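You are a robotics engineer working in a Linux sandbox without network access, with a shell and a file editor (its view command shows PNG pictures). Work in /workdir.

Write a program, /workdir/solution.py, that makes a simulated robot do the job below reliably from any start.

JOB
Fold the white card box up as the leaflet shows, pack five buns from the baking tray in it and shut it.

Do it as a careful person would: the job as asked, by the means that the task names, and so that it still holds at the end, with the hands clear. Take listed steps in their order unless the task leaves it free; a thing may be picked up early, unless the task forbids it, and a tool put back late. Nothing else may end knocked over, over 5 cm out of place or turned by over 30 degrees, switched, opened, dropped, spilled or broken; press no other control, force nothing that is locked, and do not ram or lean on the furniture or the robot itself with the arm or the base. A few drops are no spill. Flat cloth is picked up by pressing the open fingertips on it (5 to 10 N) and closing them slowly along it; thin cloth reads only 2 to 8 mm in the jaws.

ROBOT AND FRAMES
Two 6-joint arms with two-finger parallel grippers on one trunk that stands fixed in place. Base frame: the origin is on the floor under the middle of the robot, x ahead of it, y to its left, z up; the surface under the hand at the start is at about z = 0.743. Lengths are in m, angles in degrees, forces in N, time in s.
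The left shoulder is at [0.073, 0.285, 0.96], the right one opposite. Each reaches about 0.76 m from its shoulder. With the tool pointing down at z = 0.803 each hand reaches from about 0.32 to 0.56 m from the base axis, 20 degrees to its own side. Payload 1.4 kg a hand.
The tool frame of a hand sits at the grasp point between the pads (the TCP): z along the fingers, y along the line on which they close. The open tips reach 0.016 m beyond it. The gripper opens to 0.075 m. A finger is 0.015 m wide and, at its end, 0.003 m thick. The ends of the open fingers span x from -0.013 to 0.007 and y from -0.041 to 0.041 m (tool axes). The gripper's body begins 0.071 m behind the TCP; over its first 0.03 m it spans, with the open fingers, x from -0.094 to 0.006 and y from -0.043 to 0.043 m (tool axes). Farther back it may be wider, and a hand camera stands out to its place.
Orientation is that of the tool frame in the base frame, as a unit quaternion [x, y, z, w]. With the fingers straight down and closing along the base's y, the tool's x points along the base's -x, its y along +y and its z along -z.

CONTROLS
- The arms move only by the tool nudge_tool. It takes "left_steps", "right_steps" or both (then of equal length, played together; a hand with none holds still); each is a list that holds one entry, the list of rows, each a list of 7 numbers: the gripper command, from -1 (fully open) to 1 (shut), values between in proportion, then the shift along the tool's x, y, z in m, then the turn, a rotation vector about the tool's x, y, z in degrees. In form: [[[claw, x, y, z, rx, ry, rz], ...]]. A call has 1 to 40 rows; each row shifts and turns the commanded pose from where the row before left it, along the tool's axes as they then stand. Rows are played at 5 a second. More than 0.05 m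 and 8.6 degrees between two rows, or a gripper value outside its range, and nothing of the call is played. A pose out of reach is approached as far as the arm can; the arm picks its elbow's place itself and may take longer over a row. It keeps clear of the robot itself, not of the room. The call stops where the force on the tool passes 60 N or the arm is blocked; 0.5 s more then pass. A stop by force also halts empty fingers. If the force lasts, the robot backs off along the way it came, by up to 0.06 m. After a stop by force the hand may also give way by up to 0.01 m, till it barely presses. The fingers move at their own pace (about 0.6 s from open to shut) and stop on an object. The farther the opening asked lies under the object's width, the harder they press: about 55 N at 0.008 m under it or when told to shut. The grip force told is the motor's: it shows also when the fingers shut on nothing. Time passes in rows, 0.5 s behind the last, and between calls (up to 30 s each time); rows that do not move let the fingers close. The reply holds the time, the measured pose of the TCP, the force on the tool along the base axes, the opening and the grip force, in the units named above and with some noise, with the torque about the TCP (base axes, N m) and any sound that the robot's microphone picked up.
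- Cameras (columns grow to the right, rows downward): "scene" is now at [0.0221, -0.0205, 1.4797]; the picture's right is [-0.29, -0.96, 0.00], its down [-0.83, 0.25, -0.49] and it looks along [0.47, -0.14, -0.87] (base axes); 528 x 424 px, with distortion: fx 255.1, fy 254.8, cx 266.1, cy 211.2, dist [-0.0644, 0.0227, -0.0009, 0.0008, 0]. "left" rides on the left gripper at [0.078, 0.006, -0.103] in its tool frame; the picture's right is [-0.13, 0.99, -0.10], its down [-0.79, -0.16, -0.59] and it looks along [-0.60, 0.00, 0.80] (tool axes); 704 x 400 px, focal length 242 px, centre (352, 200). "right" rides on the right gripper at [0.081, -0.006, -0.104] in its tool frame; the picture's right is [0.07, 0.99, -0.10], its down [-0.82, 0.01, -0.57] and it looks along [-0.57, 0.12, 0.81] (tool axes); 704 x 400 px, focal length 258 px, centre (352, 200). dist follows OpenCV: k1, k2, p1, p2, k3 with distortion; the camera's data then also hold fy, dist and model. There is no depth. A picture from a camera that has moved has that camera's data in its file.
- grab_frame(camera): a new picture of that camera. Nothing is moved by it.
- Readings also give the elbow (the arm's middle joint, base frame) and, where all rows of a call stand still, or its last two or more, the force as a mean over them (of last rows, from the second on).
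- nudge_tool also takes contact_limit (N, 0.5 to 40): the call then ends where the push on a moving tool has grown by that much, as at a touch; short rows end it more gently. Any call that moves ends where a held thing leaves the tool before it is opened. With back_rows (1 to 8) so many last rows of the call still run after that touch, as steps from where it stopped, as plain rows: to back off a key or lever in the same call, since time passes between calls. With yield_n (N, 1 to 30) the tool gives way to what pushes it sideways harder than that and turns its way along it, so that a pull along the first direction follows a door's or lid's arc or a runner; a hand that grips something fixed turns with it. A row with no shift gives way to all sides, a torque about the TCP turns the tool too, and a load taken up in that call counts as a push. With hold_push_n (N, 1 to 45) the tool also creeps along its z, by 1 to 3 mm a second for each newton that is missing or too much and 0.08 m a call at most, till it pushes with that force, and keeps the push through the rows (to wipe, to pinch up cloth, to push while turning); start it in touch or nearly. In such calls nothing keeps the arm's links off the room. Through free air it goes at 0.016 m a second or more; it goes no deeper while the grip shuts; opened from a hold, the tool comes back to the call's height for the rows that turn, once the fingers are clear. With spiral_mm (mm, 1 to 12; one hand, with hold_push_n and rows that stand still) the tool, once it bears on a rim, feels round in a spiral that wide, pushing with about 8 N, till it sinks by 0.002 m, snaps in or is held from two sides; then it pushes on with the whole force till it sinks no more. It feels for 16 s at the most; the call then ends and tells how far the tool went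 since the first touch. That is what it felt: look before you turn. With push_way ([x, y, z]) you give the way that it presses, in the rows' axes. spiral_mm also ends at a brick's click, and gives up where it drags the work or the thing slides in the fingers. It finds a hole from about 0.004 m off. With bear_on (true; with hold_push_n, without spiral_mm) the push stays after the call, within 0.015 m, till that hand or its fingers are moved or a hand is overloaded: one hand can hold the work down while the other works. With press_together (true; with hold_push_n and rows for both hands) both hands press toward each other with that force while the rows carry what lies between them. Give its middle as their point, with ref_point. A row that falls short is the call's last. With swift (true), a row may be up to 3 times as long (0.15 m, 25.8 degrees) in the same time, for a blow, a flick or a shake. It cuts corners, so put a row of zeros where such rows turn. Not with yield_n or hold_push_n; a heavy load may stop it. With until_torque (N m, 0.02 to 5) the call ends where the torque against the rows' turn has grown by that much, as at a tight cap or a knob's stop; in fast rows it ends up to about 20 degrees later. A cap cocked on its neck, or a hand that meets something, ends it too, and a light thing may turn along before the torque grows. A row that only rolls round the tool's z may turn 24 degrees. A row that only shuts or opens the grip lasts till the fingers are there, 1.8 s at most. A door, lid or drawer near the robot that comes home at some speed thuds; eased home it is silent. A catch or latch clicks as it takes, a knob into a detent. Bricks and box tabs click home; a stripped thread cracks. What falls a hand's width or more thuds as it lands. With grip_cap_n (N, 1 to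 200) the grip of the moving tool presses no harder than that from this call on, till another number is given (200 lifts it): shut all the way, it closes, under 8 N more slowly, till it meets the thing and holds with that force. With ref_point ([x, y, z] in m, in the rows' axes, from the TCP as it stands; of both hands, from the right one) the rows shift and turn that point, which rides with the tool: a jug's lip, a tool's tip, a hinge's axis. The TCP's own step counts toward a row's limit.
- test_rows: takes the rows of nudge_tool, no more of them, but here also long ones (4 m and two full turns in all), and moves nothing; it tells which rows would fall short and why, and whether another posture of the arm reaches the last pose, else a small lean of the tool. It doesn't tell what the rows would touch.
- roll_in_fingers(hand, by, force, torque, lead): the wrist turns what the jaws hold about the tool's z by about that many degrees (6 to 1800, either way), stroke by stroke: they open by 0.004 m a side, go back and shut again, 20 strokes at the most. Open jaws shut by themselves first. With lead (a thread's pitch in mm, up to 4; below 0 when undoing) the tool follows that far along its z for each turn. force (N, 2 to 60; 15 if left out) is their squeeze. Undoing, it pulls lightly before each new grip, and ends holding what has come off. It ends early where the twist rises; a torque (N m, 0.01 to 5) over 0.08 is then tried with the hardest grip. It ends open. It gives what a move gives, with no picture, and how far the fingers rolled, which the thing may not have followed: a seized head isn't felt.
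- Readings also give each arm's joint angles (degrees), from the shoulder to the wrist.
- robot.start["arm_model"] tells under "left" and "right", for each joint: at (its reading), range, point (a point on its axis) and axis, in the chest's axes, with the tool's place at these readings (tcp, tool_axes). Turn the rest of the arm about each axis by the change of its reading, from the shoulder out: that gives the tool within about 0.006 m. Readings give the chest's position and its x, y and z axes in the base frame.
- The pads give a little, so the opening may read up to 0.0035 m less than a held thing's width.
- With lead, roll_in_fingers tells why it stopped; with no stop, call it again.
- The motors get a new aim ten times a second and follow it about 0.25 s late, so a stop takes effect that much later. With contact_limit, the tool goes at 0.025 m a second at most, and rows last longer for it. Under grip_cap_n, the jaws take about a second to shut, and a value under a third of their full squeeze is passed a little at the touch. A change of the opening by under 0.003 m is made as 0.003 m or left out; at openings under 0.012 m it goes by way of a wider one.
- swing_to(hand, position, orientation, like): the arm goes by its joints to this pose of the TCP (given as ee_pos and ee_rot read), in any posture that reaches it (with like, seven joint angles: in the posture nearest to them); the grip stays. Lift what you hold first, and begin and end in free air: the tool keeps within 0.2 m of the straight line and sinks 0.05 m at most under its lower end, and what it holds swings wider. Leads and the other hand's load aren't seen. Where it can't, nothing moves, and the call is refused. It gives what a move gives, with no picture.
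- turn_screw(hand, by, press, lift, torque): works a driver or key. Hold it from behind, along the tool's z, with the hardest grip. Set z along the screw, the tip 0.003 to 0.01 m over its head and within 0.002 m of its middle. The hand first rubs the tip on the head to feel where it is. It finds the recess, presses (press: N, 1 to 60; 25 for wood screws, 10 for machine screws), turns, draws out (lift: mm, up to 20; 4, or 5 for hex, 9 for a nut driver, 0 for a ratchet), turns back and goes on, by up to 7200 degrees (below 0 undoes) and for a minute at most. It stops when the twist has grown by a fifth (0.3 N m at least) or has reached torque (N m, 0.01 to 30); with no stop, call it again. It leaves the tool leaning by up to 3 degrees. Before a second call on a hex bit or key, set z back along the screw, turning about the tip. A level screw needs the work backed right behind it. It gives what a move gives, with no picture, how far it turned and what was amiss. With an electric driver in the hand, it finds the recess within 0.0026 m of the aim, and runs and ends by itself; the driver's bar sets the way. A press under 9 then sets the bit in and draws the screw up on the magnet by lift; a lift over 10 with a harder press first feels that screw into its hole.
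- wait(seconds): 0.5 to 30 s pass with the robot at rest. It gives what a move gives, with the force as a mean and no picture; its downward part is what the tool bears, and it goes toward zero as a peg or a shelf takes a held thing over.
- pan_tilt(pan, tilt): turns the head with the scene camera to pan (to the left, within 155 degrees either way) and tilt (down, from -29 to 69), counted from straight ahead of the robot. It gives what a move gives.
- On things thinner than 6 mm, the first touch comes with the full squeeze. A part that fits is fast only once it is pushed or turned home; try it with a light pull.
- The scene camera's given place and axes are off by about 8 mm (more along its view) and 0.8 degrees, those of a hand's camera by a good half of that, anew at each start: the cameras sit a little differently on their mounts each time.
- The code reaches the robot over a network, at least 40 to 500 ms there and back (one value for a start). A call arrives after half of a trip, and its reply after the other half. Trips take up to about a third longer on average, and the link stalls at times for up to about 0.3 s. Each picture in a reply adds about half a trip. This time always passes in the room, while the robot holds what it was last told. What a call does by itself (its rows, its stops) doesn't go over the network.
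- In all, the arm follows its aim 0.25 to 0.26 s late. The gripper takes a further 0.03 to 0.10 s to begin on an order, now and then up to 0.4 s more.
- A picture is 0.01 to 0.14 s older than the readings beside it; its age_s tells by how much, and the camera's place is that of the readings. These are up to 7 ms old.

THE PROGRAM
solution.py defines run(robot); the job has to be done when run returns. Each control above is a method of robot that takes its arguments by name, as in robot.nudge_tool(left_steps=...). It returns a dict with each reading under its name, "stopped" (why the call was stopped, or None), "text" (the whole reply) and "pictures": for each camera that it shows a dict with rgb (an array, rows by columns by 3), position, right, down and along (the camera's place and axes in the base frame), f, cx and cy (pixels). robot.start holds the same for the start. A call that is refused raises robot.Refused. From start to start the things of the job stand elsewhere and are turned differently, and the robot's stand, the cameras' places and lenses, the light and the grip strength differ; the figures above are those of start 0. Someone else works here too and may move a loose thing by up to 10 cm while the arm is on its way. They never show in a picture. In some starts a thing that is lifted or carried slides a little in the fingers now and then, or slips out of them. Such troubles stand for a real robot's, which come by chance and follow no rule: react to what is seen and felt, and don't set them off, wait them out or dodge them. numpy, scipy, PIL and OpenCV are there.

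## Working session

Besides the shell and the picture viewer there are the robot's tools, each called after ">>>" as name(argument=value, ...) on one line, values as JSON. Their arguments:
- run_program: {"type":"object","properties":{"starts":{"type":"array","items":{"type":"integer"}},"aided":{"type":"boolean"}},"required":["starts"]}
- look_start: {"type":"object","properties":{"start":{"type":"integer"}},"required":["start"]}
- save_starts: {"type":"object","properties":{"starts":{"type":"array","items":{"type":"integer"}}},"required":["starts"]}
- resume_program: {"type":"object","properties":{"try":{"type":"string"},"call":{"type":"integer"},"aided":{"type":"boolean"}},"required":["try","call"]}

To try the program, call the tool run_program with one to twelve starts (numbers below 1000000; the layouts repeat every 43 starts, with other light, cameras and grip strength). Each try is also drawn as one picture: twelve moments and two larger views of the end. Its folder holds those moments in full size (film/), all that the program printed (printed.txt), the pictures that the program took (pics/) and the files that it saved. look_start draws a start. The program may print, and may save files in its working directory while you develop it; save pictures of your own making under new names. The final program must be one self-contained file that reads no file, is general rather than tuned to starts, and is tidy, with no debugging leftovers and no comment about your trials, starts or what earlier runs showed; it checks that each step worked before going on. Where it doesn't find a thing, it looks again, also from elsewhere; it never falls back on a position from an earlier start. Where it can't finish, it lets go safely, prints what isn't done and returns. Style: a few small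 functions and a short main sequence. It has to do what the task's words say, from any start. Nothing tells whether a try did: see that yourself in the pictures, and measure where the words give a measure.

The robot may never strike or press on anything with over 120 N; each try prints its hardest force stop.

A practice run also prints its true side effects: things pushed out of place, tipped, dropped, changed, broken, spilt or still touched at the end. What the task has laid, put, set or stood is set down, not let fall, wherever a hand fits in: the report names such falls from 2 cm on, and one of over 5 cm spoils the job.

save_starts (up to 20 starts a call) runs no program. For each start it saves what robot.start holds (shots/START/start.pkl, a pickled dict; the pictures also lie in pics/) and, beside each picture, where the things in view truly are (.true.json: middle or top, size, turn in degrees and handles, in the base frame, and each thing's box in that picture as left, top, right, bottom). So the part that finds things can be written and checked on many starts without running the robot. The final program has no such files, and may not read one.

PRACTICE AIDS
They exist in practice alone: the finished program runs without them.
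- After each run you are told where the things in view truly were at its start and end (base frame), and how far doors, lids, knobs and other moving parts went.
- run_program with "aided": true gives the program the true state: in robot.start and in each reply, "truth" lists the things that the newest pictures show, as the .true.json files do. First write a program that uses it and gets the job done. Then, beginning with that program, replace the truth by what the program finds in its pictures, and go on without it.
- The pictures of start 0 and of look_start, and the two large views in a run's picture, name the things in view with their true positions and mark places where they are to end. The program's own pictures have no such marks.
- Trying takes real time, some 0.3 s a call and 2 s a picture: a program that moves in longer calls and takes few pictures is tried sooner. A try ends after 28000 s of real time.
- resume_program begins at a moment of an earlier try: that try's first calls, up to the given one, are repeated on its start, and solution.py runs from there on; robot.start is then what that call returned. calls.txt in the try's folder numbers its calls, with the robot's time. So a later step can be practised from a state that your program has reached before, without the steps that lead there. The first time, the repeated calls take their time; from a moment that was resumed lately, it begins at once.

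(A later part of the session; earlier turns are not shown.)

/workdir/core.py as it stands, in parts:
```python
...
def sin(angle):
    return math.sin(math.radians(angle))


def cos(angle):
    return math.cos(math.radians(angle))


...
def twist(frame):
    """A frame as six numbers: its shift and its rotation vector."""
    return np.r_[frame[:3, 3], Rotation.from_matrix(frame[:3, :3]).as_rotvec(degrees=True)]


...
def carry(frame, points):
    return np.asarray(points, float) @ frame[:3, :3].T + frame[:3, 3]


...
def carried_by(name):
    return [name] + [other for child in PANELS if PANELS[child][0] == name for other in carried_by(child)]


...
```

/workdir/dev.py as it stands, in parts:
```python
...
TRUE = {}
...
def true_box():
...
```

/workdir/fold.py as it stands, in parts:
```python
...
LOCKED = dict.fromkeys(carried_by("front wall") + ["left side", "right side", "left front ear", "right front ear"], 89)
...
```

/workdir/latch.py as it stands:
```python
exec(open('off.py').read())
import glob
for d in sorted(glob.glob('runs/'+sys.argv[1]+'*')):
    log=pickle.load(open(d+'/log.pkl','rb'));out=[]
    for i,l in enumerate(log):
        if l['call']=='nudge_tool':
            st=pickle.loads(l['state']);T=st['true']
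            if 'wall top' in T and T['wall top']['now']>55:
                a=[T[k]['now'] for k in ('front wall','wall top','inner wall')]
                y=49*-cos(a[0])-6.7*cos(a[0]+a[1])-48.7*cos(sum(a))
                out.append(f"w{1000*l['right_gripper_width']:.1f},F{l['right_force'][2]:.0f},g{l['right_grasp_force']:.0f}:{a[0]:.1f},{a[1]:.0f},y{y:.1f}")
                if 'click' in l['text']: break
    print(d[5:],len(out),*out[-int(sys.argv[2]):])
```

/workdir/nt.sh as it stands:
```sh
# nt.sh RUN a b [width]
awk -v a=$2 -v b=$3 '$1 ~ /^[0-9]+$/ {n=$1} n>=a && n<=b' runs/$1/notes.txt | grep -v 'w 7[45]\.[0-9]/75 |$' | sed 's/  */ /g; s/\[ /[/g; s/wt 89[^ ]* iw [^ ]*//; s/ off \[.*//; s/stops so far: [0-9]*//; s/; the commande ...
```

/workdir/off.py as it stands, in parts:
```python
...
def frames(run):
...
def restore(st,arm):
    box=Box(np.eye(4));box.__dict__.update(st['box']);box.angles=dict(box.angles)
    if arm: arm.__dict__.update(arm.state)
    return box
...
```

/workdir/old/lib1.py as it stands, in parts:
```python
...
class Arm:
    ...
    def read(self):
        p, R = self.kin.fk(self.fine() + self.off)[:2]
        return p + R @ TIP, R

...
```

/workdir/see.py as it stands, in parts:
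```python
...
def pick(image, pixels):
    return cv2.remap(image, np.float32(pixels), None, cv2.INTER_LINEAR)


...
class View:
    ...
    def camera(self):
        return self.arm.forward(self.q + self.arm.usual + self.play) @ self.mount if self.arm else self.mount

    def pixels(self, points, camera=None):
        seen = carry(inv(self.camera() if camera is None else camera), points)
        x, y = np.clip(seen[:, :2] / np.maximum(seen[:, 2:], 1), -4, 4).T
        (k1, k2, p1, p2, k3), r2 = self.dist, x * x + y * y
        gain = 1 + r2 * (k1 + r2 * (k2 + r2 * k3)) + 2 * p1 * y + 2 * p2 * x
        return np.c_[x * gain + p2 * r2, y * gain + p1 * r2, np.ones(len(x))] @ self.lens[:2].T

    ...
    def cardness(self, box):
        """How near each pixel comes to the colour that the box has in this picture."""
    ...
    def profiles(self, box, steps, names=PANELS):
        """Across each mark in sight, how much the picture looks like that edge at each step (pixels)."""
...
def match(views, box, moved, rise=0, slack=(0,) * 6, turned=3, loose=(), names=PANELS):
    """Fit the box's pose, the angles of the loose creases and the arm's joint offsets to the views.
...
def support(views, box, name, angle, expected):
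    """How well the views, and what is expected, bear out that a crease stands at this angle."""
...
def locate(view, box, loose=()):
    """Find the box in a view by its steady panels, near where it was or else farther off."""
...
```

```bash
cd /workdir && python3 latch.py 104 4; ./nt.sh 104_start52 955 1030 150; ./nt.sh 104_start45 735 790 150
```

```text
104_start45 11 w8.9,F42,g50:90.0,69,y6.3 w9.6,F18,g6:89.9,70,y7.1 w9.6,F40,g6:89.9,76,y7.3 w12.9,F27,g0:90.5,87,y6.3
104_start46 6 w12.2,F24,g2:90.3,70,y12.4 w10.2,F9,g3:89.9,66,y8.6 w9.9,F42,g6:90.0,77,y6.3 w12.9,F25,g0:90.5,83,y6.4
104_start48 8 w8.8,F18,g39:90.0,69,y6.3 w8.6,F42,g40:90.0,70,y6.3 w9.4,F16,g7:89.8,72,y6.9 w9.8,F40,g5:89.6,81,y6.2
104_start49 11 w8.8,F16,g39:90.0,69,y6.3 w8.8,F42,g40:90.0,70,y6.2 w9.7,F14,g6:89.7,76,y6.5 w9.8,F40,g6:89.6,82,y6.2
104_start52 167 w74.5,F0,g0:89.4,87,y7.4 w74.5,F0,g0:89.4,87,y7.4 w74.5,F1,g0:89.4,87,y7.4 w74.5,F-1,g0:89.4,87,y7.4
104_start53 6 w8.2,F42,g42:90.6,58,y6.3 w13.3,F27,g1:90.1,70,y15.0 w10.3,F9,g2:89.9,66,y8.3 w9.7,F42,g6:90.2,80,y6.3
104_start55 10 w8.8,F44,g41:89.9,70,y6.2 w8.8,F16,g41:89.9,71,y6.2 w8.8,F43,g40:89.9,71,y6.2 w12.6,F27,g0:89.5,87,y6.3
104_start61 21 w8.7,F43,g43:89.9,70,y6.3 w12.6,F26,g1:89.8,70,y7.7 w9.4,F9,g7:90.0,70,y6.4 w9.5,F43,g8:89.6,81,y6.3
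104_start63 19 w8.5,F41,g56:89.9,70,y6.2 w9.5,F14,g7:89.9,72,y6.3 w9.9,F40,g7:89.9,80,y6.2 w12.6,F25,g0:90.3,87,y6.9
104_start70 2 w9.7,F16,g6:90.4,56,y9.3 w10.0,F39,g5:89.6,83,y6.2
104_start71 5 w13.3,F27,g3:88.9,67,y16.8 w9.2,F10,g6:90.1,66,y6.6 w9.5,F40,g7:90.0,75,y6.3 w13.3,F27,g0:89.6,88,y6.4
104_start78 10 w8.7,F16,g41:89.9,71,y6.3 w8.7,F42,g42:89.9,72,y6.3 w9.1,F15,g7:89.9,72,y6.3 w9.5,F41,g6:90.0,81,y6.3
955 1340s r [56 -74 65] err [1 10 12 2 -1 0] w 45.5/45 | RF98
957 1342s r [56 -75 59] err [1 9 12 2 -1 0] w 38.6/39 F[-4 -5 1] g1 | RF91
959 1344s r [56 -76 53] err [1 8 9 2 -1 1] w 33.8/34 F[-3 -6 3] g1 | wt2 iw91
961 1345s r [56 -78 51] err [1 8 9 1 -1 0] w 31.1/32 | RF92 wt4 iw100
963 1347s r [58 -79 50] err [3 6 11 1 -1 0] w 31.1/32 F[-4 -8 6] g1 | RF90 fw90
965 1349s r [57 -79 45] err [2 6 9 2 -1 0] w 31.1/32 F[2 3 7] g1 | wt6 iw107
967 1351s r [58 -79 42] err [3 6 10 2 -1 0] w 31.1/32 F[1 2 8] g1 | Ls82 Rs82 wt7 iw109
969 1352s r [57 -80 38] err [2 6 10 2 -1 0] w 31.3/32 F[0 2 8] g2 | RF91 wt9 iw112
971 1354s r [58 -80 34] err [3 5 9 2 -1 0] w 31.5/32 F[-1 2 11] g4 | Ls83 Rs83 wt12 iw115
973 1356s r [53 -79 17] err [-2 8 -3 2 1 0] w 28.3/28 | 394 200 748 -19 Ls87 Rs87 RF90 wt23 iw127 stopped in row 3 (right hand): the held thing left t
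 ?? fail right lost its hold ['attempt', 'lock_the_front', 'roll_front', 'go']
975 1359s r [54 -86 23] err [-1 3 11 1 0 0] w 20.5/22 F[0 -1 25] g2 | 395 200 748 -20 wt30 iw125
977 1361s r [56 -83 30] err [1 10 18 3 -1 0] w 13.3/15 | 396 203 748 -19 Ls88 Rs88 wt47 iw121 stopped in row 4 (right hand): the held thing left the t
 ?? fail right lost its hold ['attempt', 'lock_the_front', 'roll_front', 'go']
979 1363s r [58 -88 25] err [3 5 13 1 -1 0] w 8.5/0 F[1 4 20] g30 | 397 202 749 -21 tilt 1 LB87 fw91 wt57 iw122
981 1365s r [57 -94 14] err [2 0 2 0 -1 0] w 8.5/0 F[4 7 46] g30 | 397 202 749 -20 fw90 wt60 iw119
983 1367s r [58 -88 25] err [3 5 13 1 -1 0] w 8.5/0 F[-1 0 18] g30 | wt61
985 1369s r [56 -94 14] err [1 -1 2 0 -1 0] w 8.5/0 F[4 7 46] g30 | wt62 iw118
987 1371s r [57 -92 16] err [2 2 4 1 -1 0] w 12.4/13 F[-1 -2 30] g0 | 397 203 748 -20 fw89 wt72 iw102
989 1373s r [58 -87 25] err [3 7 13 2 -1 0] w 9.0/0 F[0 3 13] g27 | 397 203 749 -20 tilt 1 fw90 wt70 iw110
991 1376s r [57 -93 13] err [2 0 1 0 -1 0] w 9.0/0 F[2 8 45] g27 | Ls89 Rs89 wt77 iw104
993 1378s r [57 -90 15] err [2 3 3 1 -1 0] w 12.9/13 F[0 2 29] g0 | 396 203 748 -20 wt86 iw94
995 1380s r [57 -88 23] err [2 6 11 2 -1 0] w 9.0/0 F[1 3 18] g50 | 396 203 750 -20 tilt 1 wt89 iw92 bw-2
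997 1382s r [56 -94 12] err [1 0 0 0 -1 0] w 8.7/0 F[3 6 43] g50 |
999 1384s r [57 -87 23] err [2 6 11 2 -2 0] w 9.7/0 F[2 2 18] g7 | 396 203 749 -20
1001 1386s r [57 -94 12] err [2 0 0 0 -1 0] w 9.7/0 F[3 6 44] g6 |
1003 1388s r [56 -91 15] err [1 3 3 1 -1 0] w 12.4/13 F[2 2 28] g0 | fw89 wt88
1005 1390s r [57 -87 24] err [2 7 12 2 -1 0] w 9.9/0 F[-1 -2 12] g5 | fw90
1007 1393s r [57 -94 11] err [2 -1 -1 0 -1 0] w 9.9/0 F[-3 -4 45] g5 | wt89
1009 1395s r [56 -91 14] err [1 3 2 1 -1 0] w 12.6/13 F[0 0 29] g0 | 396 203 748 -20 fw89 wt88
1011 1397s r [57 -88 23] err [2 5 11 1 -1 0] w 8.7/0 F[-1 -1 17] g50 | 396 203 750 -20 tilt 1 fw90 wt89 iw91
1013 1399s r [57 -94 11] err [2 0 -1 0 -1 0] w 8.7/0 F[3 7 45] g50 | bw-2
1015 1401s r [57 -88 23] err [2 6 11 1 -1 0] w 9.7/0 F[-1 -2 18] g6 |
1017 1403s r [55 -94 12] err [0 0 0 0 -1 0] w 9.7/0 F[5 6 44] g6 |
1019 1405s r [56 -91 14] err [1 2 2 1 -1 0] w 12.4/13 F[1 -1 29] g0 | 396 203 748 -20 fw89 iw90
1021 1408s r [56 -87 24] err [1 7 12 2 -1 0] w 9.9/0 F[1 2 10] g5 | 396 202 749 -20 tilt 1 fw90 iw91
1023 1410s r [56 -94 12] err [1 -1 0 0 -1 0] w 9.7/0 F[1 2 46] g5 | 396 202 750 -20
1025 1412s r [54 -91 14] err [-1 2 2 0 -1 0] w 12.6/13 F[0 -3 28] g0 | 396 202 748 -20 fw89 wt88
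1027 1414s r [56 -88 23] err [1 6 11 1 -1 0] w 8.7/0 F[2 1 18] g50 | 396 202 749 -20 tilt 1 fw90 wt90
1029 1416s r [55 -94 11] err [0 -1 -1 -1 -1 0] w 8.7/0 F[3 7 46] g50 | 396 202 750 -20
736 1009s r [56 -82 45] err [1 3 17 1 -1 0] w 33.7/32 F[-5 -7 12] g0 |
738 1010s r [56 -82 44] err [1 3 19 1 -1 0] w 33.7/32 F[-5 -4 16] g0 |
740 1012s r [56 -82 43] err [1 5 23 1 -2 1] w 28.1/28 F[-4 1 20] g3 | RF92 fw90 wt19 iw88
742 1014s r [56 -86 42] err [1 3 30 1 -10 2] w 22.9/22 F[-6 0 25] g5 | RF91 wt18 iw94
744 1016s r [57 -90 41] err [2 3 29 1 -10 2] w 17.0/15 F[-6 0 26] g9 | Rs82 wt17 iw101
746 1018s r [57 -90 44] err [2 4 32 1 -10 2] w 12.6/0 F[-6 2 15] g50 | Ls83 Rs83 fw91 wt14 iw111
748 1020s r [56 -95 32] err [1 -1 20 -1 -10 2] w 10.7/0 F[-7 7 41] g50 | Ls84 Rs84 fw90 iw116
750 1022s r [57 -90 44] err [2 3 32 1 -10 2] w 11.1/0 F[-6 5 16] g7 | fw91 wt20 iw112
752 1024s r [56 -95 32] err [1 -2 20 -1 -11 2] w 11.5/0 F[-5 8 42] g7 | wt21
754 1026s r [57 -94 38] err [2 -1 26 -1 -11 2] w 12.6/13 F[-7 -1 27] g6 | Ls85 Rs85 RF89 fw89 wt26 iw107
756 1028s r [57 -89 46] err [2 4 34 1 -8 2] w 12.6/0 F[-5 5 13] g5 | Rs84 RF91 fw91 wt23
758 1031s r [56 -95 31] err [1 -1 19 -1 -11 2] w 10.7/0 F[-5 6 39] g6 | Rs85 wt26 iw110
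760 1034s r [57 -93 40] err [2 0 28 -1 -10 2] w 12.2/13 F[-6 4 28] g8 | RF89 fw89 iw109
762 1036s r [57 -92 44] err [2 2 32 0 -10 2] w 9.2/0 F[-8 -4 17] g50 | RF90 fw90 wt20 iw119
764 1038s r [56 -97 31] err [1 -3 19 -1 -10 2] w 8.5/0 F[-8 -6 44] g50 | Ls86 Rs86 wt19 iw122
766 1040s r [57 -91 44] err [2 2 32 1 -10 2] w 9.2/0 F[-6 -1 16] g5 | RF91 wt24 iw118
768 1042s r [57 -96 31] err [2 -2 19 0 -11 2] w 9.6/0 F[-6 9 42] g6 | wt25 iw117
770 1044s r [57 -94 38] err [2 0 26 0 -11 2] w 13.3/13 F[-7 -1 29] g4 | Rs85 RF89 fw89 wt26 iw103
772 1046s r [57 -90 45] err [2 3 33 1 -9 2] w 10.4/0 F[-6 0 14] g6 | RF91 fw90 wt25 iw112
774 1048s r [57 -95 31] err [2 -1 19 -1 -11 2] w 10.7/0 F[-8 0 44] g7 | wt26
776 1050s r [57 -93 38] err [2 0 26 -1 -10 2] w 12.9/13 F[-7 -1 29] g6 | Rs84 RF90 fw89 wt28 iw104
778 1053s r [58 -91 44] err [3 3 32 0 -10 2] w 9.2/0 F[-5 5 17] g45 | Rs85 RF91 fw90 wt20 iw118
780 1055s r [57 -96 31] err [2 -3 19 -1 -10 2] w 8.9/0 F[-6 1 42] g42 | RF90 iw122
782 1057s r [58 -91 44] err [3 2 32 1 -10 2] w 9.6/0 F[-8 -4 16] g6 | Rs86 RF91 wt23 iw118
784 1059s r [57 -95 32] err [2 -2 20 -1 -11 2] w 9.6/0 F[-6 2 42] g6 | wt24 iw117
786 1061s r [57 -94 39] err [2 -1 27 0 -11 2] w 13.3/13 F[-6 -1 27] g3 | Rs85 RF89 fw88 wt29 iw102
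788 1063s r [58 -90 45] err [3 3 33 0 -9 2] w 10.7/0 F[-6 -2 13] g10 | RF91 fw90 wt23 iw113
790 1066s r [57 -95 32] err [2 -1 20 -1 -11 2] w 10.7/0 F[-5 7 42] g9 | iw114
```

```bash
cd /workdir && grep -h -o '.\{0,60\}click.\{0,60\}' runs/104*/notes.txt | head -14; cat > l52.py <<'E'
exec(open('off.py').read())
for d,lo,hi in (('104_start52',985,1004),('104_start52',1090,1125)):
    log=pickle.load(open('runs/'+d+'/log.pkl','rb'))
    for l in log:
        st=pickle.loads(l['state']);T=st['true']
        if lo<=st['n']<=hi and l['call']=='nudge_tool':
            a=[T[k]['now'] for k in ('front wall','wall top','inner wall')]
            y=49*-cos(a[0])-6.7*cos(a[0]+a[1])-48.7*cos(sum(a)); z=49*sin(a[0])+6.7*sin(a[0]+a[1])+48.7*sin(sum(a))
            print(st['n'],a,f"y{y:.2f} z{z:.2f}",[ (k,l[k]) for k in l if 'sound' in k or 'hear' in k])
print(T['inner wall'],T[''])
for d in ('104_start46','104_start48','104_start63','104_start45','104_start71'):
    log=pickle.load(open('runs/'+d+'/log.pkl','rb'));out=[];on=0
    L=[l for l in log if l['call']=='nudge_tool']
    i=[i for i,l in enumerate(L) if 'click' in l['text']][0]
    for l in L[i-2:i+4]:
        T=pickle.loads(l['state'])['true']
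        a=[T[k]['now'] for k in ('front wall','wall top','inner wall')]
        y=49*-cos(a[0])-6.7*cos(a[0]+a[1])-48.7*cos(sum(a)); z=49*sin(a[0])+6.7*sin(a[0]+a[1])+48.7*sin(sum(a))
        out.append(f"{a} y{y:.2f} z{z:.2f}")
    print(d,*out)
E
python3 l52.py
```

```text
!! FAILED the tabs did not click home ['lock_the_front:1126']
 0  9  0 -3 -1] w 12.9/13 F[-1  2 27] g0 | wt87 iw94 heard: click, click
 1  3  1 -1 -1] w 12.9/13 F[-2 -2 25] g0 | wt83 iw98 heard: click, click stops so far: 17
 -4  0] w 9.8/0 F[-3  2 40] g5 | Ls89 Rs89 wt81 iw99 heard: click, click
1 -3 -1 -1 -2  0] w 9.8/0 F[ 1  1 40] g6 | wt82 iw99 heard: click, click
!! FAILED the tabs did not click home ['lock_the_front:1126']
-4  0] w 9.7/0 F[ 1  7 42] g6 | Ls89 Rs89 wt80 iw101 heard: click, click
F[-1 -2 27] g0 | 431 195 745 -17 Ls89 Rs89 wt87 iw94 heard: click, click
 -1  0] w 9.5/0 F[-1 -3 43] g8 | Ls89 Rs89 wt81 iw99 heard: click, click stops so far: 1, the hardest at 60 N
r [1 1 3 2 0 0] w 12.6/13 F[ 1 -1 25] g0 | wt87 iw93 heard: click, click
-4 -1] w 10.0/0 F[-3  1 39] g5 | Ls89 Rs89 wt83 iw97 heard: click, click
w 13.3/13 F[ 0 -1 27] g0 | 459 172 745 -20 wt88 iw93 heard: click, click
-3  0] w 9.5/0 F[-5 -1 41] g6 | Ls89 Rs89 wt81 iw100 heard: click, click stops so far: 2, the hardest at 60 N
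985 [90.4, 61.7, 117.9] y6.26 z3.43 []
987 [89.3, 71.6, 101.7] y12.00 z2.89 []
989 [90.0, 69.9, 110.1] y6.29 z2.60 []
991 [89.7, 76.6, 103.7] y6.25 z1.89 []
993 [89.6, 86.3, 94.2] y6.26 z0.78 []
995 [89.5, 88.7, 91.8] y6.27 z0.51 []
997 [89.5, 88.9, 91.7] y6.18 z0.49 []
999 [89.5, 88.9, 91.6] y6.27 z0.49 []
1001 [89.5, 88.9, 91.6] y6.27 z0.49 []
1003 [89.4, 88.4, 91.6] y6.69 z0.56 []
1091 [89.4, 88.6, 90.6] y7.37 z0.55 []
1093 [89.4, 88.6, 90.6] y7.37 z0.55 []
1095 [89.4, 88.6, 90.6] y7.37 z0.55 []
1097 [89.4, 88.6, 90.6] y7.37 z0.55 []
1099 [89.4, 88.6, 90.6] y7.37 z0.55 []
1102 [89.4, 88.6, 90.6] y7.37 z0.55 []
1105 [89.4, 88.6, 90.6] y7.37 z0.55 []
1108 [89.4, 88.6, 90.6] y7.37 z0.55 []
1111 [89.4, 88.6, 90.6] y7.37 z0.55 []
1113 [89.4, 88.6, 90.6] y7.37 z0.55 []
1115 [89.4, 88.6, 90.6] y7.37 z0.55 []
1117 [89.4, 88.6, 90.6] y7.37 z0.55 []
1119 [89.4, 88.6, 90.6] y7.37 z0.55 []
1121 [89.4, 88.6, 90.6] y7.37 z0.55 []
1123 [89.4, 88.6, 90.6] y7.37 z0.55 []
{'name': 'white card box inner wall', 'centre': [0.359, 0.104, 0.773], 'handles': [[0.359, 0.105, 0.757]], 'moves': 'turns', 'axis': [-0.94, 0.35, 0.0], 'pivot': [0.359, 0.104, 0.797], 'now': 92.5, 'shut_open': [90.0, 0.0]} {'name': 'white card box', 'centre': [0.39, 0.188, 0.748], 'size': [0.183, 0.193, 0.003], 'yaw': -20.0, 'tilt': 0, 'foot_top_z': [0.746, 0.749]}
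104_start46 [89.9, 66.4, 110.7] y8.60 z3.06 [90.0, 76.8, 103.5] y6.27 z1.83 [90.5, 82.8, 97.5] y6.40 z1.08 [89.5, 81.4, 97.6] y7.46 z1.37 [89.5, 81.4, 97.6] y7.46 z1.37 [89.5, 81.4, 97.6] y7.46 z1.37
104_start48 [90.0, 69.8, 110.2] y6.29 z2.61 [89.8, 72.2, 107.2] y6.88 z2.37 [89.6, 81.2, 99.3] y6.19 z1.37 [89.5, 79.8, 99.3] y7.35 z1.56 [89.5, 79.8, 99.3] y7.35 z1.56 [89.5, 79.8, 99.3] y7.35 z1.56
104_start63 [89.9, 72.2, 107.9] y6.29 z2.36 [89.9, 79.7, 100.7] y6.25 z1.51 [90.3, 86.6, 93.2] y6.86 z0.66 [89.4, 85.8, 93.3] y7.44 z0.87 [89.4, 85.8, 93.3] y7.44 z0.87 [89.4, 85.8, 93.3] y7.44 z0.87
104_start45 [89.9, 70.2, 108.8] y7.15 z2.59 [89.9, 76.2, 102.9] y7.27 z1.92 [90.5, 86.9, 93.6] y6.27 z0.61 [89.4, 85.5, 93.7] y7.35 z0.91 [89.4, 85.5, 93.7] y7.35 z0.91 [89.4, 85.5, 93.7] y7.35 z0.91
104_start71 [90.1, 66.5, 113.0] y6.57 z2.96 [90.0, 75.4, 104.8] y6.31 z1.99 [89.6, 87.8, 92.6] y6.35 z0.60 [89.4, 86.4, 92.7] y7.44 z0.80 [89.4, 86.4, 92.7] y7.44 z0.80 [89.4, 86.4, 92.7] y7.44 z0.80
```

```bash
cd /workdir && ./nt.sh 104_start45 687 738 170; ./nt.sh 104_start45 856 950 150; ls runs/104_start45/film
```

```text
688 952s l [-95 -1 31] err [1 -1 -1 0 0 0] w 2.2/0 | 395 298 738 -4 Ls86
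690 957s l [-132 -37 78] err [1 -1 1 0 0 0] w 74.7/75 | 353 233 738 -23 fw21
 look 0.90 pose err [3. 0.4 -0. 1. ] Ls 83/86 wt 0/16 iw 83/68
695 968s l [1 13 -2] err [1 3 -4 1 0 -1] w 0.0/0 F[0 0 30] g19 |
 approach 0.65 pose err [2.8 -0.3 -0. 0.1] Ls 83/86 wt 0/16 iw 83/68
704 983s r [55 -111 24] err [0 -2 -2 -1 0 0] w 75.1/75 | fw22 iw69
706 984s r [56 -107 31] err [1 -3 -5 -1 0 0] w 75.1/75 | fw24
708 986s r [55 -102 39] err [0 -6 -8 -2 0 0] w 75.1/75 | fw34 iw68
710 988s r [55 -95 47] err [0 -9 -7 -2 0 0] w 75.1/75 | Ls85 fw44
712 989s r [56 -86 54] err [1 -8 -3 -2 0 0] w 75.1/75 | Ls84 Rs82 RF83 fw58
714 991s r [56 -77 66] err [1 -2 2 -1 -1 0] w 75.1/75 | Ls83 Rs81 RF87 fw79
716 992s r [55 -69 66] err [0 -2 2 -1 0 0] w 75.1/75 F[-4 -6 1] g0 | RF92 fw91
718 994s r [55 -69 66] err [0 -1 2 -1 0 0] w 75.1/75 F[-3 -7 1] g0 |
720 996s r [55 -75 60] err [0 4 1 1 0 1] w 57.7/58 |
722 998s r [55 -79 55] err [0 5 2 1 0 1] w 45.5/45 | Ls82 RF91 fw90
724 999s r [55 -78 49] err [0 6 3 1 1 0] w 39.6/39 F[-2 -6 0] g1 | iw69
726 1001s r [55 -79 48] err [0 6 3 1 0 0] w 33.7/34 F[-4 -9 2] g0 | RF92 fw91 wt19 iw81
728 1002s r [55 -79 49] err [0 7 7 2 0 0] w 33.7/32 F[-2 -6 2] g0 | fw90 iw82
730 1004s r [57 -79 49] err [2 6 10 2 0 0] w 33.7/32 | RF91 fw89 wt20 iw84
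732 1006s r [57 -81 47] err [2 4 11 1 -1 0] w 33.7/32 F[-4 -9 6] g0 | RF89 fw88 iw85
734 1007s r [56 -82 46] err [1 3 14 1 -1 0] w 33.7/32 F[-1 3 8] g0 | fw87 wt21 iw86
736 1009s r [56 -82 45] err [1 3 17 1 -1 0] w 33.7/32 F[-5 -7 12] g0 |
738 1010s r [56 -82 44] err [1 3 19 1 -1 0] w 33.7/32 F[-5 -4 16] g0 |
856 1135s r [59 -94 38] err [4 0 26 0 -11 2] w 14.4/13 F[-8 -1 27] g3 | RF89 fw87 wt29 iw100
858 1138s r [59 -86 38] err [4 8 26 2 -3 0] w 36.6/36 | Rs86 fw83 wt24 iw101
860 1140s r [85 -161 83] err [2 -3 1 0 -1 0] w 36.6/36 F[1 6 -1] g0 | Rs83 RF82 fw52 wt16 iw71
862 1149s r [190 -715 225] err [-1 -1 3 0 0 0] w 75.1/75 | LF84
 look 0.65 pose err [6.3 -1.4 -0. 1.2] Ls 83/86 RF 80/82 wt 30/16
!! FAILED the tabs did not click home ['lock_the_front:1126']
 look 0.66 pose err [8.8 -1.1 -0. 1.3] Ls 83/86 RF 80/82 wt 30/16
889 1182s l [1 10 -2] err [1 0 -4 1 0 0] w 0.0/0 F[2 1 29] g38 |
 approach 0.53 pose err [6.5 0.5 -0. 0.2] Ls 83/86 RF 80/82 wt 30/16
902 1200s r [54 -87 52] err [-1 -3 -2 -1 0 0] w 75.1/75 F[-2 -6 1] g0 | Ls85 RF83 fw57
904 1202s r [55 -84 54] err [0 -5 -3 -1 0 0] w 75.1/75 | Rs82 RF84 fw61
906 1203s r [57 -81 57] err [2 -5 -3 -1 0 0] w 75.1/75 | Ls84 RF85 fw67
908 1205s r [55 -77 62] err [0 -2 -2 0 0 0] w 75.1/75 | Rs81 RF88 fw80
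910 1206s r [55 -70 63] err [0 -3 -1 -1 0 0] w 75.1/75 F[-3 -5 2] g0 | RF92 fw91
914 1210s r [55 -78 58] err [0 2 -1 0 0 0] w 57.0/58 | RF90 fw89
916 1212s r [55 -81 54] err [0 3 1 1 0 0] w 45.1/45 | RF89
918 1214s r [54 -80 50] err [-1 4 3 1 0 0] w 39.2/39 F[-4 -9 3] g0 | RF90 iw73
920 1215s r [55 -80 50] err [0 4 6 1 0 0] w 34.4/34 F[-4 -7 1] g0 | RF91 fw90 wt19 iw82
922 1217s r [57 -81 49] err [2 4 7 2 -1 0] w 31.4/32 | RF92 wt20 iw88
924 1218s r [56 -81 46] err [1 4 7 1 -1 0] w 31.1/32 F[-5 -8 4] g0 | fw91 iw91
926 1220s r [55 -82 44] err [0 4 8 1 -1 0] w 31.4/32 | Rs82 wt21 iw95
928 1222s r [56 -83 41] err [1 2 9 1 -1 0] w 31.1/32 F[0 2 6] g0 | wt23 iw98
930 1223s r [56 -84 37] err [1 1 9 1 -1 0] w 31.1/32 F[-2 -4 7] g0 | Rs83 wt25 iw102
932 1225s r [56 -81 30] err [1 4 5 1 -1 0] w 31.4/32 F[-2 -2 8] g0 | Rs84 wt26 iw107
934 1227s r [56 -83 29] err [1 4 9 1 -1 0] w 28.5/28 F[1 6 9] g8 | Ls85 RF90 fw89 wt27 iw111
936 1229s r [56 -87 26] err [1 2 14 0 -2 1] w 23.3/22 F[-2 -3 23] g14 | Ls86 Rs86 wt32 iw115
938 1231s r [56 -91 24] err [1 1 12 0 -2 1] w 15.9/15 F[-2 1 26] g10 | Ls87 Rs87 fw90 wt38 iw121
940 1233s r [57 -92 27] err [2 1 15 0 -2 0] w 10.0/0 F[-3 -4 17] g41 | fw91 wt48 iw125
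942 1235s r [55 -98 14] err [0 -4 2 -1 -3 0] w 8.9/0 F[-3 -5 45] g35 | Ls88 Rs88 wt54 iw123
944 1238s r [56 -93 28] err [1 1 16 0 -3 0] w 8.5/0 F[1 6 16] g34 | wt55 iw122
946 1240s r [56 -98 15] err [1 -4 3 -1 -3 0] w 8.5/0 F[1 9 42] g34 | wt56
948 1242s r [56 -94 22] err [1 0 10 0 -3 0] w 12.9/13 F[-2 -2 28] g2 | fw90 wt67 iw104
950 1244s r [57 -92 29] err [2 1 17 0 -3 0] w 9.2/0 F[0 6 10] g8 | wt68 iw111
00_0s.png
01_93s.png
02_185s.png
03_445s.png
04_685s.png
05_1044s.png
06_1369s.png
07_1781s.png
08_1892s.png
09_2042s.png
10_2158s.png
11_2250s.png
```

```bash
cd /workdir && cat off.py; cat t55.py
```

```text
import pickle,sys,time,types
exec(''.join(open(f+'.py').read() for f in 'core see fold buns job dev'.split()))
def frames(run):
    log=pickle.load(open(f'runs/{run}/log.pkl','rb'))
    for l in log:
        if l['call']=='grab_frame':
            st=pickle.loads(l['state'])
            TRUE.clear();TRUE.update(st['true'])
            cam=list(l['pictures'])[0]
            arm=None
            if cam!='scene':
                arm=Arm(types.SimpleNamespace(start=st['start']),cam)
                arm.state=st[cam]
                o='left' if cam=='right' else 'right'
                arm.other=Arm(types.SimpleNamespace(start=st['start']),o);arm.other.__dict__.update(st[o]);arm.other.other=arm
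            yield st,cam,arm,l['pictures'][cam]
def overlay(view,box,scale=2):
    im=cv2.resize(view.rgb[...,::-1],None,fx=scale,fy=scale,interpolation=cv2.INTER_CUBIC)
    view.card=view.cardness(box)
    px,ac,sight,like=view.profiles(box,np.linspace(-2,2,9))
    for p,a,s,l in zip(px,ac,sight,like.max(1)):
        if s: cv2.circle(im,tuple(np.int32(np.round(((p+.5)*scale-.5)*16))),20,(0,200,0) if l>.08 else (0,0,255),-1,cv2.LINE_AA,4)
    return im
def restore(st,arm):
    box=Box(np.eye(4));box.__dict__.update(st['box']);box.angles=dict(box.angles)
    if arm: arm.__dict__.update(arm.state)
    return box
def tile(ims,cols=2):
    h,w=max(i.shape[0] for i in ims),max(i.shape[1] for i in ims)
    ims=[np.pad(i,((0,h-i.shape[0]),(0,w-i.shape[1]),(0,0))) for i in ims];ims+=[ims[0]*0]*(-len(ims)%cols)
    cv2.imwrite('v/a.png',np.vstack([np.hstack(ims[i:i+cols]) for i in range(0,len(ims),cols)]))
exec(open('off.py').read())
for a in sys.argv[1:]:
    if '_' in a: F={f[0]['n']:f for f in frames(a)};continue
    st,cam,arm,p=F[int(a)];TRUE.clear();TRUE.update(st['true']);out=[]
    for moved in 6,20,45:
        box=restore(st,arm);v=View(p,arm)
        steady=[name for name in PANELS if not any(name in carried_by(other) for other in box.loose)]
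        s=match([v],box,moved,names=steady);out+=[f"{s:.2f}",twist(inv(true_box().pose)@box.pose)[[0,1,5]]]
    print(a,*out,box.loose,{SHORT[k]:(round(box.angles[k]),round(true_box().angles[k])) for k in SHORT if abs(box.angles[k]-true_box().angles[k])>3})
```

```bash
cd /workdir && cat > t60.py <<'E'
exec(open('off.py').read())
import glob
SPRUNG={"front wall": 53, "wall top": 22, "inner wall": 72}
for pre in sys.argv[1:]:
  for d in sorted(glob.glob(f'runs/{pre}*')):
    was=0
    try: F=list(frames(d[5:]))
    except Exception as e: continue
    for st,cam,arm,p in F:
        a=st['box']['angles']
        new=a['front wall']>50 and cam=='left' and was!='left'
        was=cam
        if not new or st['box']['angles']['lid flap']>5: continue
        TRUE.clear();TRUE.update(st['true']);out=[]
        for H in (SPRUNG,LOCKED):
            box=restore(st,arm);box.angles.update(H);v=View(p,arm)
            s=match([v],box,6);v.card=v.cardness(box)
            _,_,ins,like=v.profiles(box,np.linspace(-2.5,2.5,11),carried_by("front wall"))
            out.append(f"{s:.2f} front {(like.max(1)[ins]>0.07).mean():.2f}/{ins.sum()} |")
        t=true_box().angles
        print(d[5:],st['n'],*out,[round(t[k]) for k in carried_by("front wall")])
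E
python3 t60.py 104 10[0-3] 09 2>&1 | head -70
```

```text
104_start45 867 0.69 front 0.20/41 | 0.65 front 0.42/109 | [52, 16, 71]
104_start45 887 0.76 front 0.53/86 | 0.66 front 0.27/96 | [52, 16, 71]
104_start45 975 0.62 front 0.22/60 | 0.76 front 0.78/126 | [89, 86, 94]
104_start46 1190 0.43 front 0.11/47 | 0.80 front 0.98/127 | [90, 81, 98]
104_start48 859 0.67 front 0.26/73 | 0.77 front 0.73/149 | [90, 80, 99]
104_start49 681 0.63 front 0.10/73 | 0.80 front 0.82/148 | [90, 81, 98]
104_start52 1100 0.40 front 0.54/69 | 0.81 front 0.76/92 | [89, 89, 91]
104_start52 1129 0.47 front 0.06/104 | 0.83 front 0.84/108 | [89, 89, 91]
104_start52 1303 0.44 front 0.90/48 | 0.60 front 0.61/131 | [89, 87, 92]
104_start53 676 0.64 front 0.19/68 | 0.72 front 0.67/130 | [90, 78, 101]
104_start55 740 0.38 front 0.79/53 | 0.65 front 0.65/128 | [89, 85, 94]
104_start61 822 0.76 front 0.91/86 | 0.71 front 0.58/88 | [52, 14, 77]
104_start61 930 0.32 front 0.50/64 | 0.75 front 0.74/149 | [90, 81, 98]
104_start63 842 0.40 front 0.25/73 | 0.79 front 0.85/149 | [89, 86, 93]
104_start70 695 0.44 front 0.71/59 | 0.82 front 0.93/131 | [90, 82, 97]
104_start71 740 0.39 front 0.18/51 | 0.78 front 0.89/125 | [89, 86, 93]
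104_start78 825 0.43 front 0.21/62 | 0.78 front 0.72/133 | [90, 79, 100]
092_start0 848 0.74 front 0.18/60 | 0.81 front 0.66/127 | [89, 84, 95]
092_start10 804 0.79 front 0.33/66 | 0.55 front 0.70/149 | [52, 28, 83]
092_start10 824 0.74 front 0.50/96 | 0.57 front 0.14/92 | [52, 28, 83]
092_start10 987 0.67 front 0.14/73 | 0.77 front 0.72/138 | [90, 80, 99]
092_start12 736 0.40 front 0.26/73 | 0.86 front 0.95/149 | [89, 85, 94]
092_start14 756 0.71 front 0.18/65 | 0.63 front 0.73/149 | [52, 25, 83]
092_start14 776 0.79 front 0.55/97 | 0.62 front 0.17/93 | [52, 25, 83]
092_start14 860 0.62 front 0.14/73 | 0.81 front 0.94/149 | [89, 87, 93]
092_start2 730 0.44 front 0.29/59 | 0.76 front 0.75/126 | [90, 82, 97]
092_start20 698 0.43 front 0.21/66 | 0.78 front 0.73/132 | [90, 82, 98]
092_start27 776 0.72 front 0.03/99 | 0.86 front 0.92/108 | [90, 79, 100]
092_start28 703 0.70 front 0.49/73 | 0.75 front 0.64/149 | [90, 83, 96]
092_start35 746 0.74 front 0.10/62 | 0.78 front 0.59/148 | [53, 37, 80]
092_start35 766 0.63 front 0.41/108 | 0.70 front 0.24/114 | [53, 37, 80]
092_start35 862 0.68 front 0.16/73 | 0.75 front 0.72/148 | [90, 80, 99]
092_start37 713 0.44 front 0.21/68 | 0.75 front 0.79/133 | [90, 80, 99]
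092_start8 733 0.33 front 0.58/100 | 0.76 front 0.88/95 | [89, 88, 92]
092_start9 746 0.70 front 0.12/64 | 0.75 front 0.58/136 | [53, 37, 81]
092_start9 766 0.74 front 0.48/107 | 0.67 front 0.16/104 | [53, 37, 81]
092_start9 874 0.34 front 0.75/73 | 0.84 front 0.91/76 | [89, 86, 93]
094_start43 817 0.61 front 0.13/63 | 0.65 front 0.53/148 | [53, 44, 72]
094_start43 837 0.65 front 0.38/108 | 0.63 front 0.29/105 | [53, 44, 72]
094_start43 909 0.43 front 0.26/73 | 0.82 front 0.95/148 | [89, 86, 94]
094_start44 721 0.43 front 0.98/51 | 0.71 front 0.85/122 | [90, 81, 98]
094_start47 708 0.37 front 0.41/49 | 0.76 front 0.81/118 | [89, 86, 93]
094_start49 759 0.65 front 0.16/73 | 0.79 front 0.75/146 | [90, 79, 100]
094_start57 894 0.38 front 0.21/63 | 0.73 front 0.75/137 | [90, 82, 97]
094_start71 791 0.40 front 0.16/45 | 0.76 front 0.91/117 | [89, 86, 94]
094_start80 766 0.40 front 0.78/72 | 0.76 front 0.74/149 | [90, 81, 98]
```

```bash
cd /workdir && cat > t60.py <<'E'
exec(open('off.py').read())
for a in '104_start45:887 104_start52:1129 092_start10:824 092_start14:776 092_start35:766 092_start9:766 094_start43:837 104_start45:867 104_start61:822 092_start35:746 104_start46:1190 104_start48:859'.split():
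    d,n=a.split(':')
    st,cam,arm,p=[f for f in frames(d) if f[0]['n']==int(n)][0]
    TRUE.clear();TRUE.update(st['true'])
    box=restore(st,arm);box.angles.update(LOCKED);v=View(p,arm)
    ok=locate(v,box,["front wall"]);v.card=v.cardness(box)
    _,_,ins,like=v.profiles(box,np.linspace(-2.5,2.5,11),carried_by("front wall"))
    spots=v.pixels(carry(box.pose,[(x,-122,40) for x in range(-70,71,10)]))[None]
    print(a,ok,f"{v.share:.2f} front {(like.max(1)[ins]>0.07).mean():.2f}/{ins.sum()} sup {support([v],box,'front wall',89,89):.1f} card {pick(v.card,spots).mean():.2f} clear {pick(v.clear,spots).mean():.2f}",twist(inv(box.pose)@arm.aim),(inv(box.pose)@v.camera())[:3,3])
E
python3 t60.py
```

```text
104_start45:887 True 0.78 front 0.15/95 sup -1.9 card 0.93 clear 1.00 [-44.9  23.2 122.6  -0.2  -0.1  21.9] [-120.2    4.9  238.9]
104_start52:1129 True 0.83 front 0.68/107 sup 2.7 card 0.01 clear 1.00 [-45.4  22.  122.1  -0.1  -0.2  19.3] [-128.2    3.4  243.5]
092_start10:824 True 0.69 front 0.13/93 sup -1.2 card 0.95 clear 1.00 [-48.1  30.9 121.1  -0.1  -0.3  13.1] [-131.9   22.7  240.5]
092_start14:776 True 0.72 front 0.13/93 sup -1.3 card 0.98 clear 1.00 [-48.9  28.5 119.7  -0.5   0.1  13. ] [-133.    18.7  238.2]
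092_start35:766 True 0.83 front 0.18/114 sup -0.9 card 1.00 clear 1.00 [-42.9  25.  120.8  -0.1  -0.1  19.8] [-126.6    3.8  245.3]
092_start9:766 True 0.80 front 0.17/103 sup -0.9 card 1.00 clear 1.00 [-46.1  21.9 122.3  -0.   -0.3  19. ] [-124.1    2.8  240.3]
094_start43:837 True 0.57 front 0.10/93 sup -1.7 card 0.97 clear 1.00 [-62.4  27.2 120.8  -0.1  -0.1  17. ] [-145.7   10.1  242.3]
104_start45:867 True 0.76 front 0.45/109 sup 3.5 card 0.77 clear 0.93 [-26.2  72.9  95.1 -27.6  -0.3  -0.5] [-101.5  138.1  192.7]
104_start61:822 True 0.81 front 0.24/88 sup -0.7 card 0.92 clear 1.00 [-41.3  23.6 120.5   0.2  -0.1  16.2] [-117.4    4.   238.3]
092_start35:746 True 0.88 front 0.59/146 sup 3.9 card 0.95 clear 1.00 [-46.6 146.5  93.4 -27.6  -0.8  -0.4] [-132.5  211.8  199.1]
104_start46:1190 True 0.76 front 0.98/127 sup 5.3 card 0.01 clear 1.00 [-17.9  76.5  99.6 -28.6  -1.   -0.4] [-101.9  138.   201.6]
104_start48:859 True 0.78 front 0.73/149 sup 7.0 card 0.51 clear 1.00 [-36.5 149.8  93.9 -28.2  -0.9   0.2] [-117.   208.2  186.3]
```

```bash
cd /workdir && ./nt.sh 104_start45 1335 1600 200 | grep -v '^ buns' | grep -B3 -A1 '| [0-9][0-9][0-9] \|fail' | cut -c1-200 | head -70
```

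```text
 approach 0.43 pose err [7.5 7.5 -0. 1.4]  fl 44/37
1351 1770s r [3 4 6] err [3 -1 -1 0 0 0] w 46.6/0 |
1353 1773s r [5 -11 30] err [5 0 -3 0 0 0] w 57.0/57 F[4 6 0] g0 |
1364 1796s l [6 7 1] err [2 1 -1 0 0 0] w 47.7/0 | 382 190 738 -5 LB87
 took [67. 73.] lean 4
1366 1798s l [4 8 9] err [0 1 -3 0 0 0] w 47.7/0 |
1368 1804s l [37 57 2] err [0 2 -1 0 0 0] w 47.7/0 | 383 190 738 -5 RB84
1370 1807s l [39 58 31] err [2 1 -2 0 0 0] w 57.7/58 |
--
 took [93. 59.] lean 20
1383 1833s r [-31 -399 10] err [-1 1 -2 0 0 0] w 47.7/0 |
1385 1837s r [-3 -149 42] err [-3 1 -1 0 0 0] w 47.7/0 F[-5 -3 1] g2 |
1388 1841s r [1 -151 42] err [1 -1 -1 0 0 -1] w 47.7/0 | 370 232 738 -17
 approach 0.44 pose err [-24.4 31.8 -0. 7.6] RB 87/84  fl 44/37
 ?? fail right can't reach its work ['attempt', 'pack_the_buns', 'move_bun', 'to']
1391 1846s r [60 -468 2] err [1 -1 0 0 0 -1] w 47.7/0 |
--
 approach 0.54 pose err [5.5 6.6 -0. 1.2] RB 87/84  fl 44/37
1411 1881s r [1 6 12] err [1 1 2 0 0 0] w 46.6/0 |
1413 1884s r [1 -15 28] err [1 0 -5 0 0 -1] w 56.6/57 F[4 8 -4] g0 |
1424 1908s l [0 2 1] err [0 -1 -1 0 0 0] w 47.7/0 | 370 233 738 -17 bw32
 took [66. 72.] lean 4
--
 took [89. 82.] lean 20
1443 1946s r [104 -337 10] err [0 -2 -2 0 0 1] w 47.7/0 |
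1445 1949s r [-2 -152 42] err [-2 -2 -1 0 0 1] w 47.7/0 |
1448 1953s r [2 -152 41] err [2 -2 -3 -1 0 0] w 47.7/0 | 369 265 738 -25
 approach 0.37 pose err [-22.3 33.2 -0. 4.4] RB 87/84  fl 44/37
 ?? fail right can't reach its work ['attempt', 'pack_the_buns', 'move_bun', 'to']
1451 1959s r [171 -385 3] err [2 -2 1 0 0 0] w 47.7/0 |
--
1464 1987s l [-37 40 1] err [1 1 -1 0 0 1] w 44.0/0 |
 took [70. 70.] lean 0
1466 1989s l [-36 40 12] err [1 1 0 0 0 1] w 44.0/0 |
1468 1995s l [-37 55 10] err [0 0 1 0 0 0] w 44.0/0 | 368 267 740 -25 tilt 2 LB84 bw31
1470 1998s l [-35 50 39] err [2 3 2 0 0 0] w 55.1/55 | 368 267 738 -25
1481 2020s r [160 -361 1] err [-1 -1 -1 0 0 0] w 47.7/0 |
--
 approach 0.52 pose err [-2.8 23.2 -0. -0.3] LB 88/84 RB 87/84  fl 44/37
1488 2030s r [0 5 16] err [0 0 5 1 0 0] w 47.7/0 |
1490 2033s r [1 -17 30] err [1 -1 -2 0 0 0] w 57.7/58 F[4 10 -3] g0 |
1501 2060s l [-10 -1 2] err [1 0 0 0 0 0] w 47.7/0 | 368 268 738 -25
 took [71. 66.] lean 4
1503 2062s l [-10 -1 11] err [0 -1 -1 0 0 0] w 47.7/0 |
1505 2065s l [-2 4 2] err [-2 -1 -1 0 0 0] w 47.7/0 |
1507 2068s l [-1 6 32] err [-1 -1 -1 0 0 0] w 57.7/58 | 368 267 738 -25
1518 2095s r [164 -277 2] err [3 0 0 0 -1 0] w 47.0/0 |
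--
 approach 0.70 pose err [6.3 10.5 -0. 1.2] LB 88/84 RB 87/84  fl 44/37
1545 2147s r [-35 -43 12] err [2 2 3 0 0 -1] w 47.0/0 |
1547 2150s r [-34 -62 31] err [3 1 -2 0 0 -1] w 57.0/57 F[3 7 -2] g0 |
1558 2179s l [-1 18 1] err [-1 1 -1 0 0 0] w 47.4/0 | 368 268 738 -25
 took [69. 56.] lean 0
1560 2181s l [-1 17 10] err [-2 0 -2 0 0 -1] w 47.4/0 |
 ?? fail left can't reach its work ['attempt', 'pack_the_buns', 'move_bun', 'to']
1562 2184s l [-2 16 2] err [-2 -1 0 0 1 0] w 47.4/0 |
--
1575 2216s l [-2 16 2] err [-1 0 0 0 0 0] w 47.0/0 |
 took [69. 58.] lean 4
1577 2218s l [-2 16 12] err [-1 0 0 0 0 0] w 47.0/0 |
 ?? fail left can't reach its work ['attempt', 'pack_the_buns', 'move_bun', 'to']
1579 2221s l [-3 17 2] err [-2 1 0 0 0 0] w 47.0/0 |
1581 2224s l [-2 19 33] err [-1 0 1 0 0 0] w 57.0/57 | 369 268 738 -25
## 9 pack_the_buns call 1584 box 369 268 738 -25 Ls89 Rs?89 LF90 RF?90 LB84 RB84 fw?89 wt?85 iw?94 bw31 Lw93 Rw92 fl37
 ?? fail right can't reach its work ['g', 'approach', 'travel', 'to']
!! FAILED the right arm can't reach its work ['shut_the_lid:1172', 'approach:601', 'travel:266', 'to:248', '_fail:1413', 'fail:163']
```

```bash
cd /workdir && cat ov.py; python3 t55.py 104_start45 1386 1446 1389; python3 ov.py 104_start45 1386 1446; grep -h -A0 'approach' <(for d in runs/104*; do sed -n '/^## 8/,/^## 9/p' $d/notes.txt; done) | awk '{print $2}' | sort -n | tr '\n' ' '
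```

```text
exec(open('off.py').read())
ims=[]
for a in sys.argv[1:]:
    if '_' in a: F={f[0]['n']:f for f in frames(a)};continue
    st,cam,arm,p=F[int(a)];box=restore(st,arm)
    v=View(p,arm)
    if not arm and box.pose[2,3]==0: box=find_blank(v)[0]
    ims.append(overlay(v,box,1) if arm else overlay(v,box,2)[250:650,150:854])
tile(ims)
1386 0.47 [4.8 2.8 1.1] 0.35 [-13.1  34.    1.1] 0.69 [-34.1  76.8  -4.2] {} {'RB': (87, 84), 'wt': (89, 85), 'iw': (89, 94), 'fl': (44, 37)}
1446 0.49 [5.7 4.4 0.9] 0.41 [6.6 8.  1.4] 0.69 [-27.7  66.3  -3.6] {} {'RB': (87, 84), 'wt': (89, 85), 'iw': (89, 94), 'fl': (44, 37)}
1389 0.32 [-26.2  38.7   9.2] 0.44 [-35.5  52.8   8.1] 0.44 [-38.7  57.8   7.7] {} {'RB': (87, 84), 'wt': (89, 85), 'iw': (89, 94), 'fl': (44, 37)}
                                                     fail 0.24 0.27 0.28 0.28 0.33 0.33 0.34 0.35 0.36 0.37 0.38 0.38 0.39 0.40 0.40 0.41 0.41 0.41 0.43 0.44 0.44 0.45 0.46 0.47 0.47 0.48 0.48 0.48 0.51 0.52 0.52 0.52 0.53 0.53 0.54 0.54 0.54 0.55 0.55 0.55 0.56 0.57 0.57 0.58 0.58 0.58 0.58 0.58 0.61 0.62 0.70 0.75 0.78 
```

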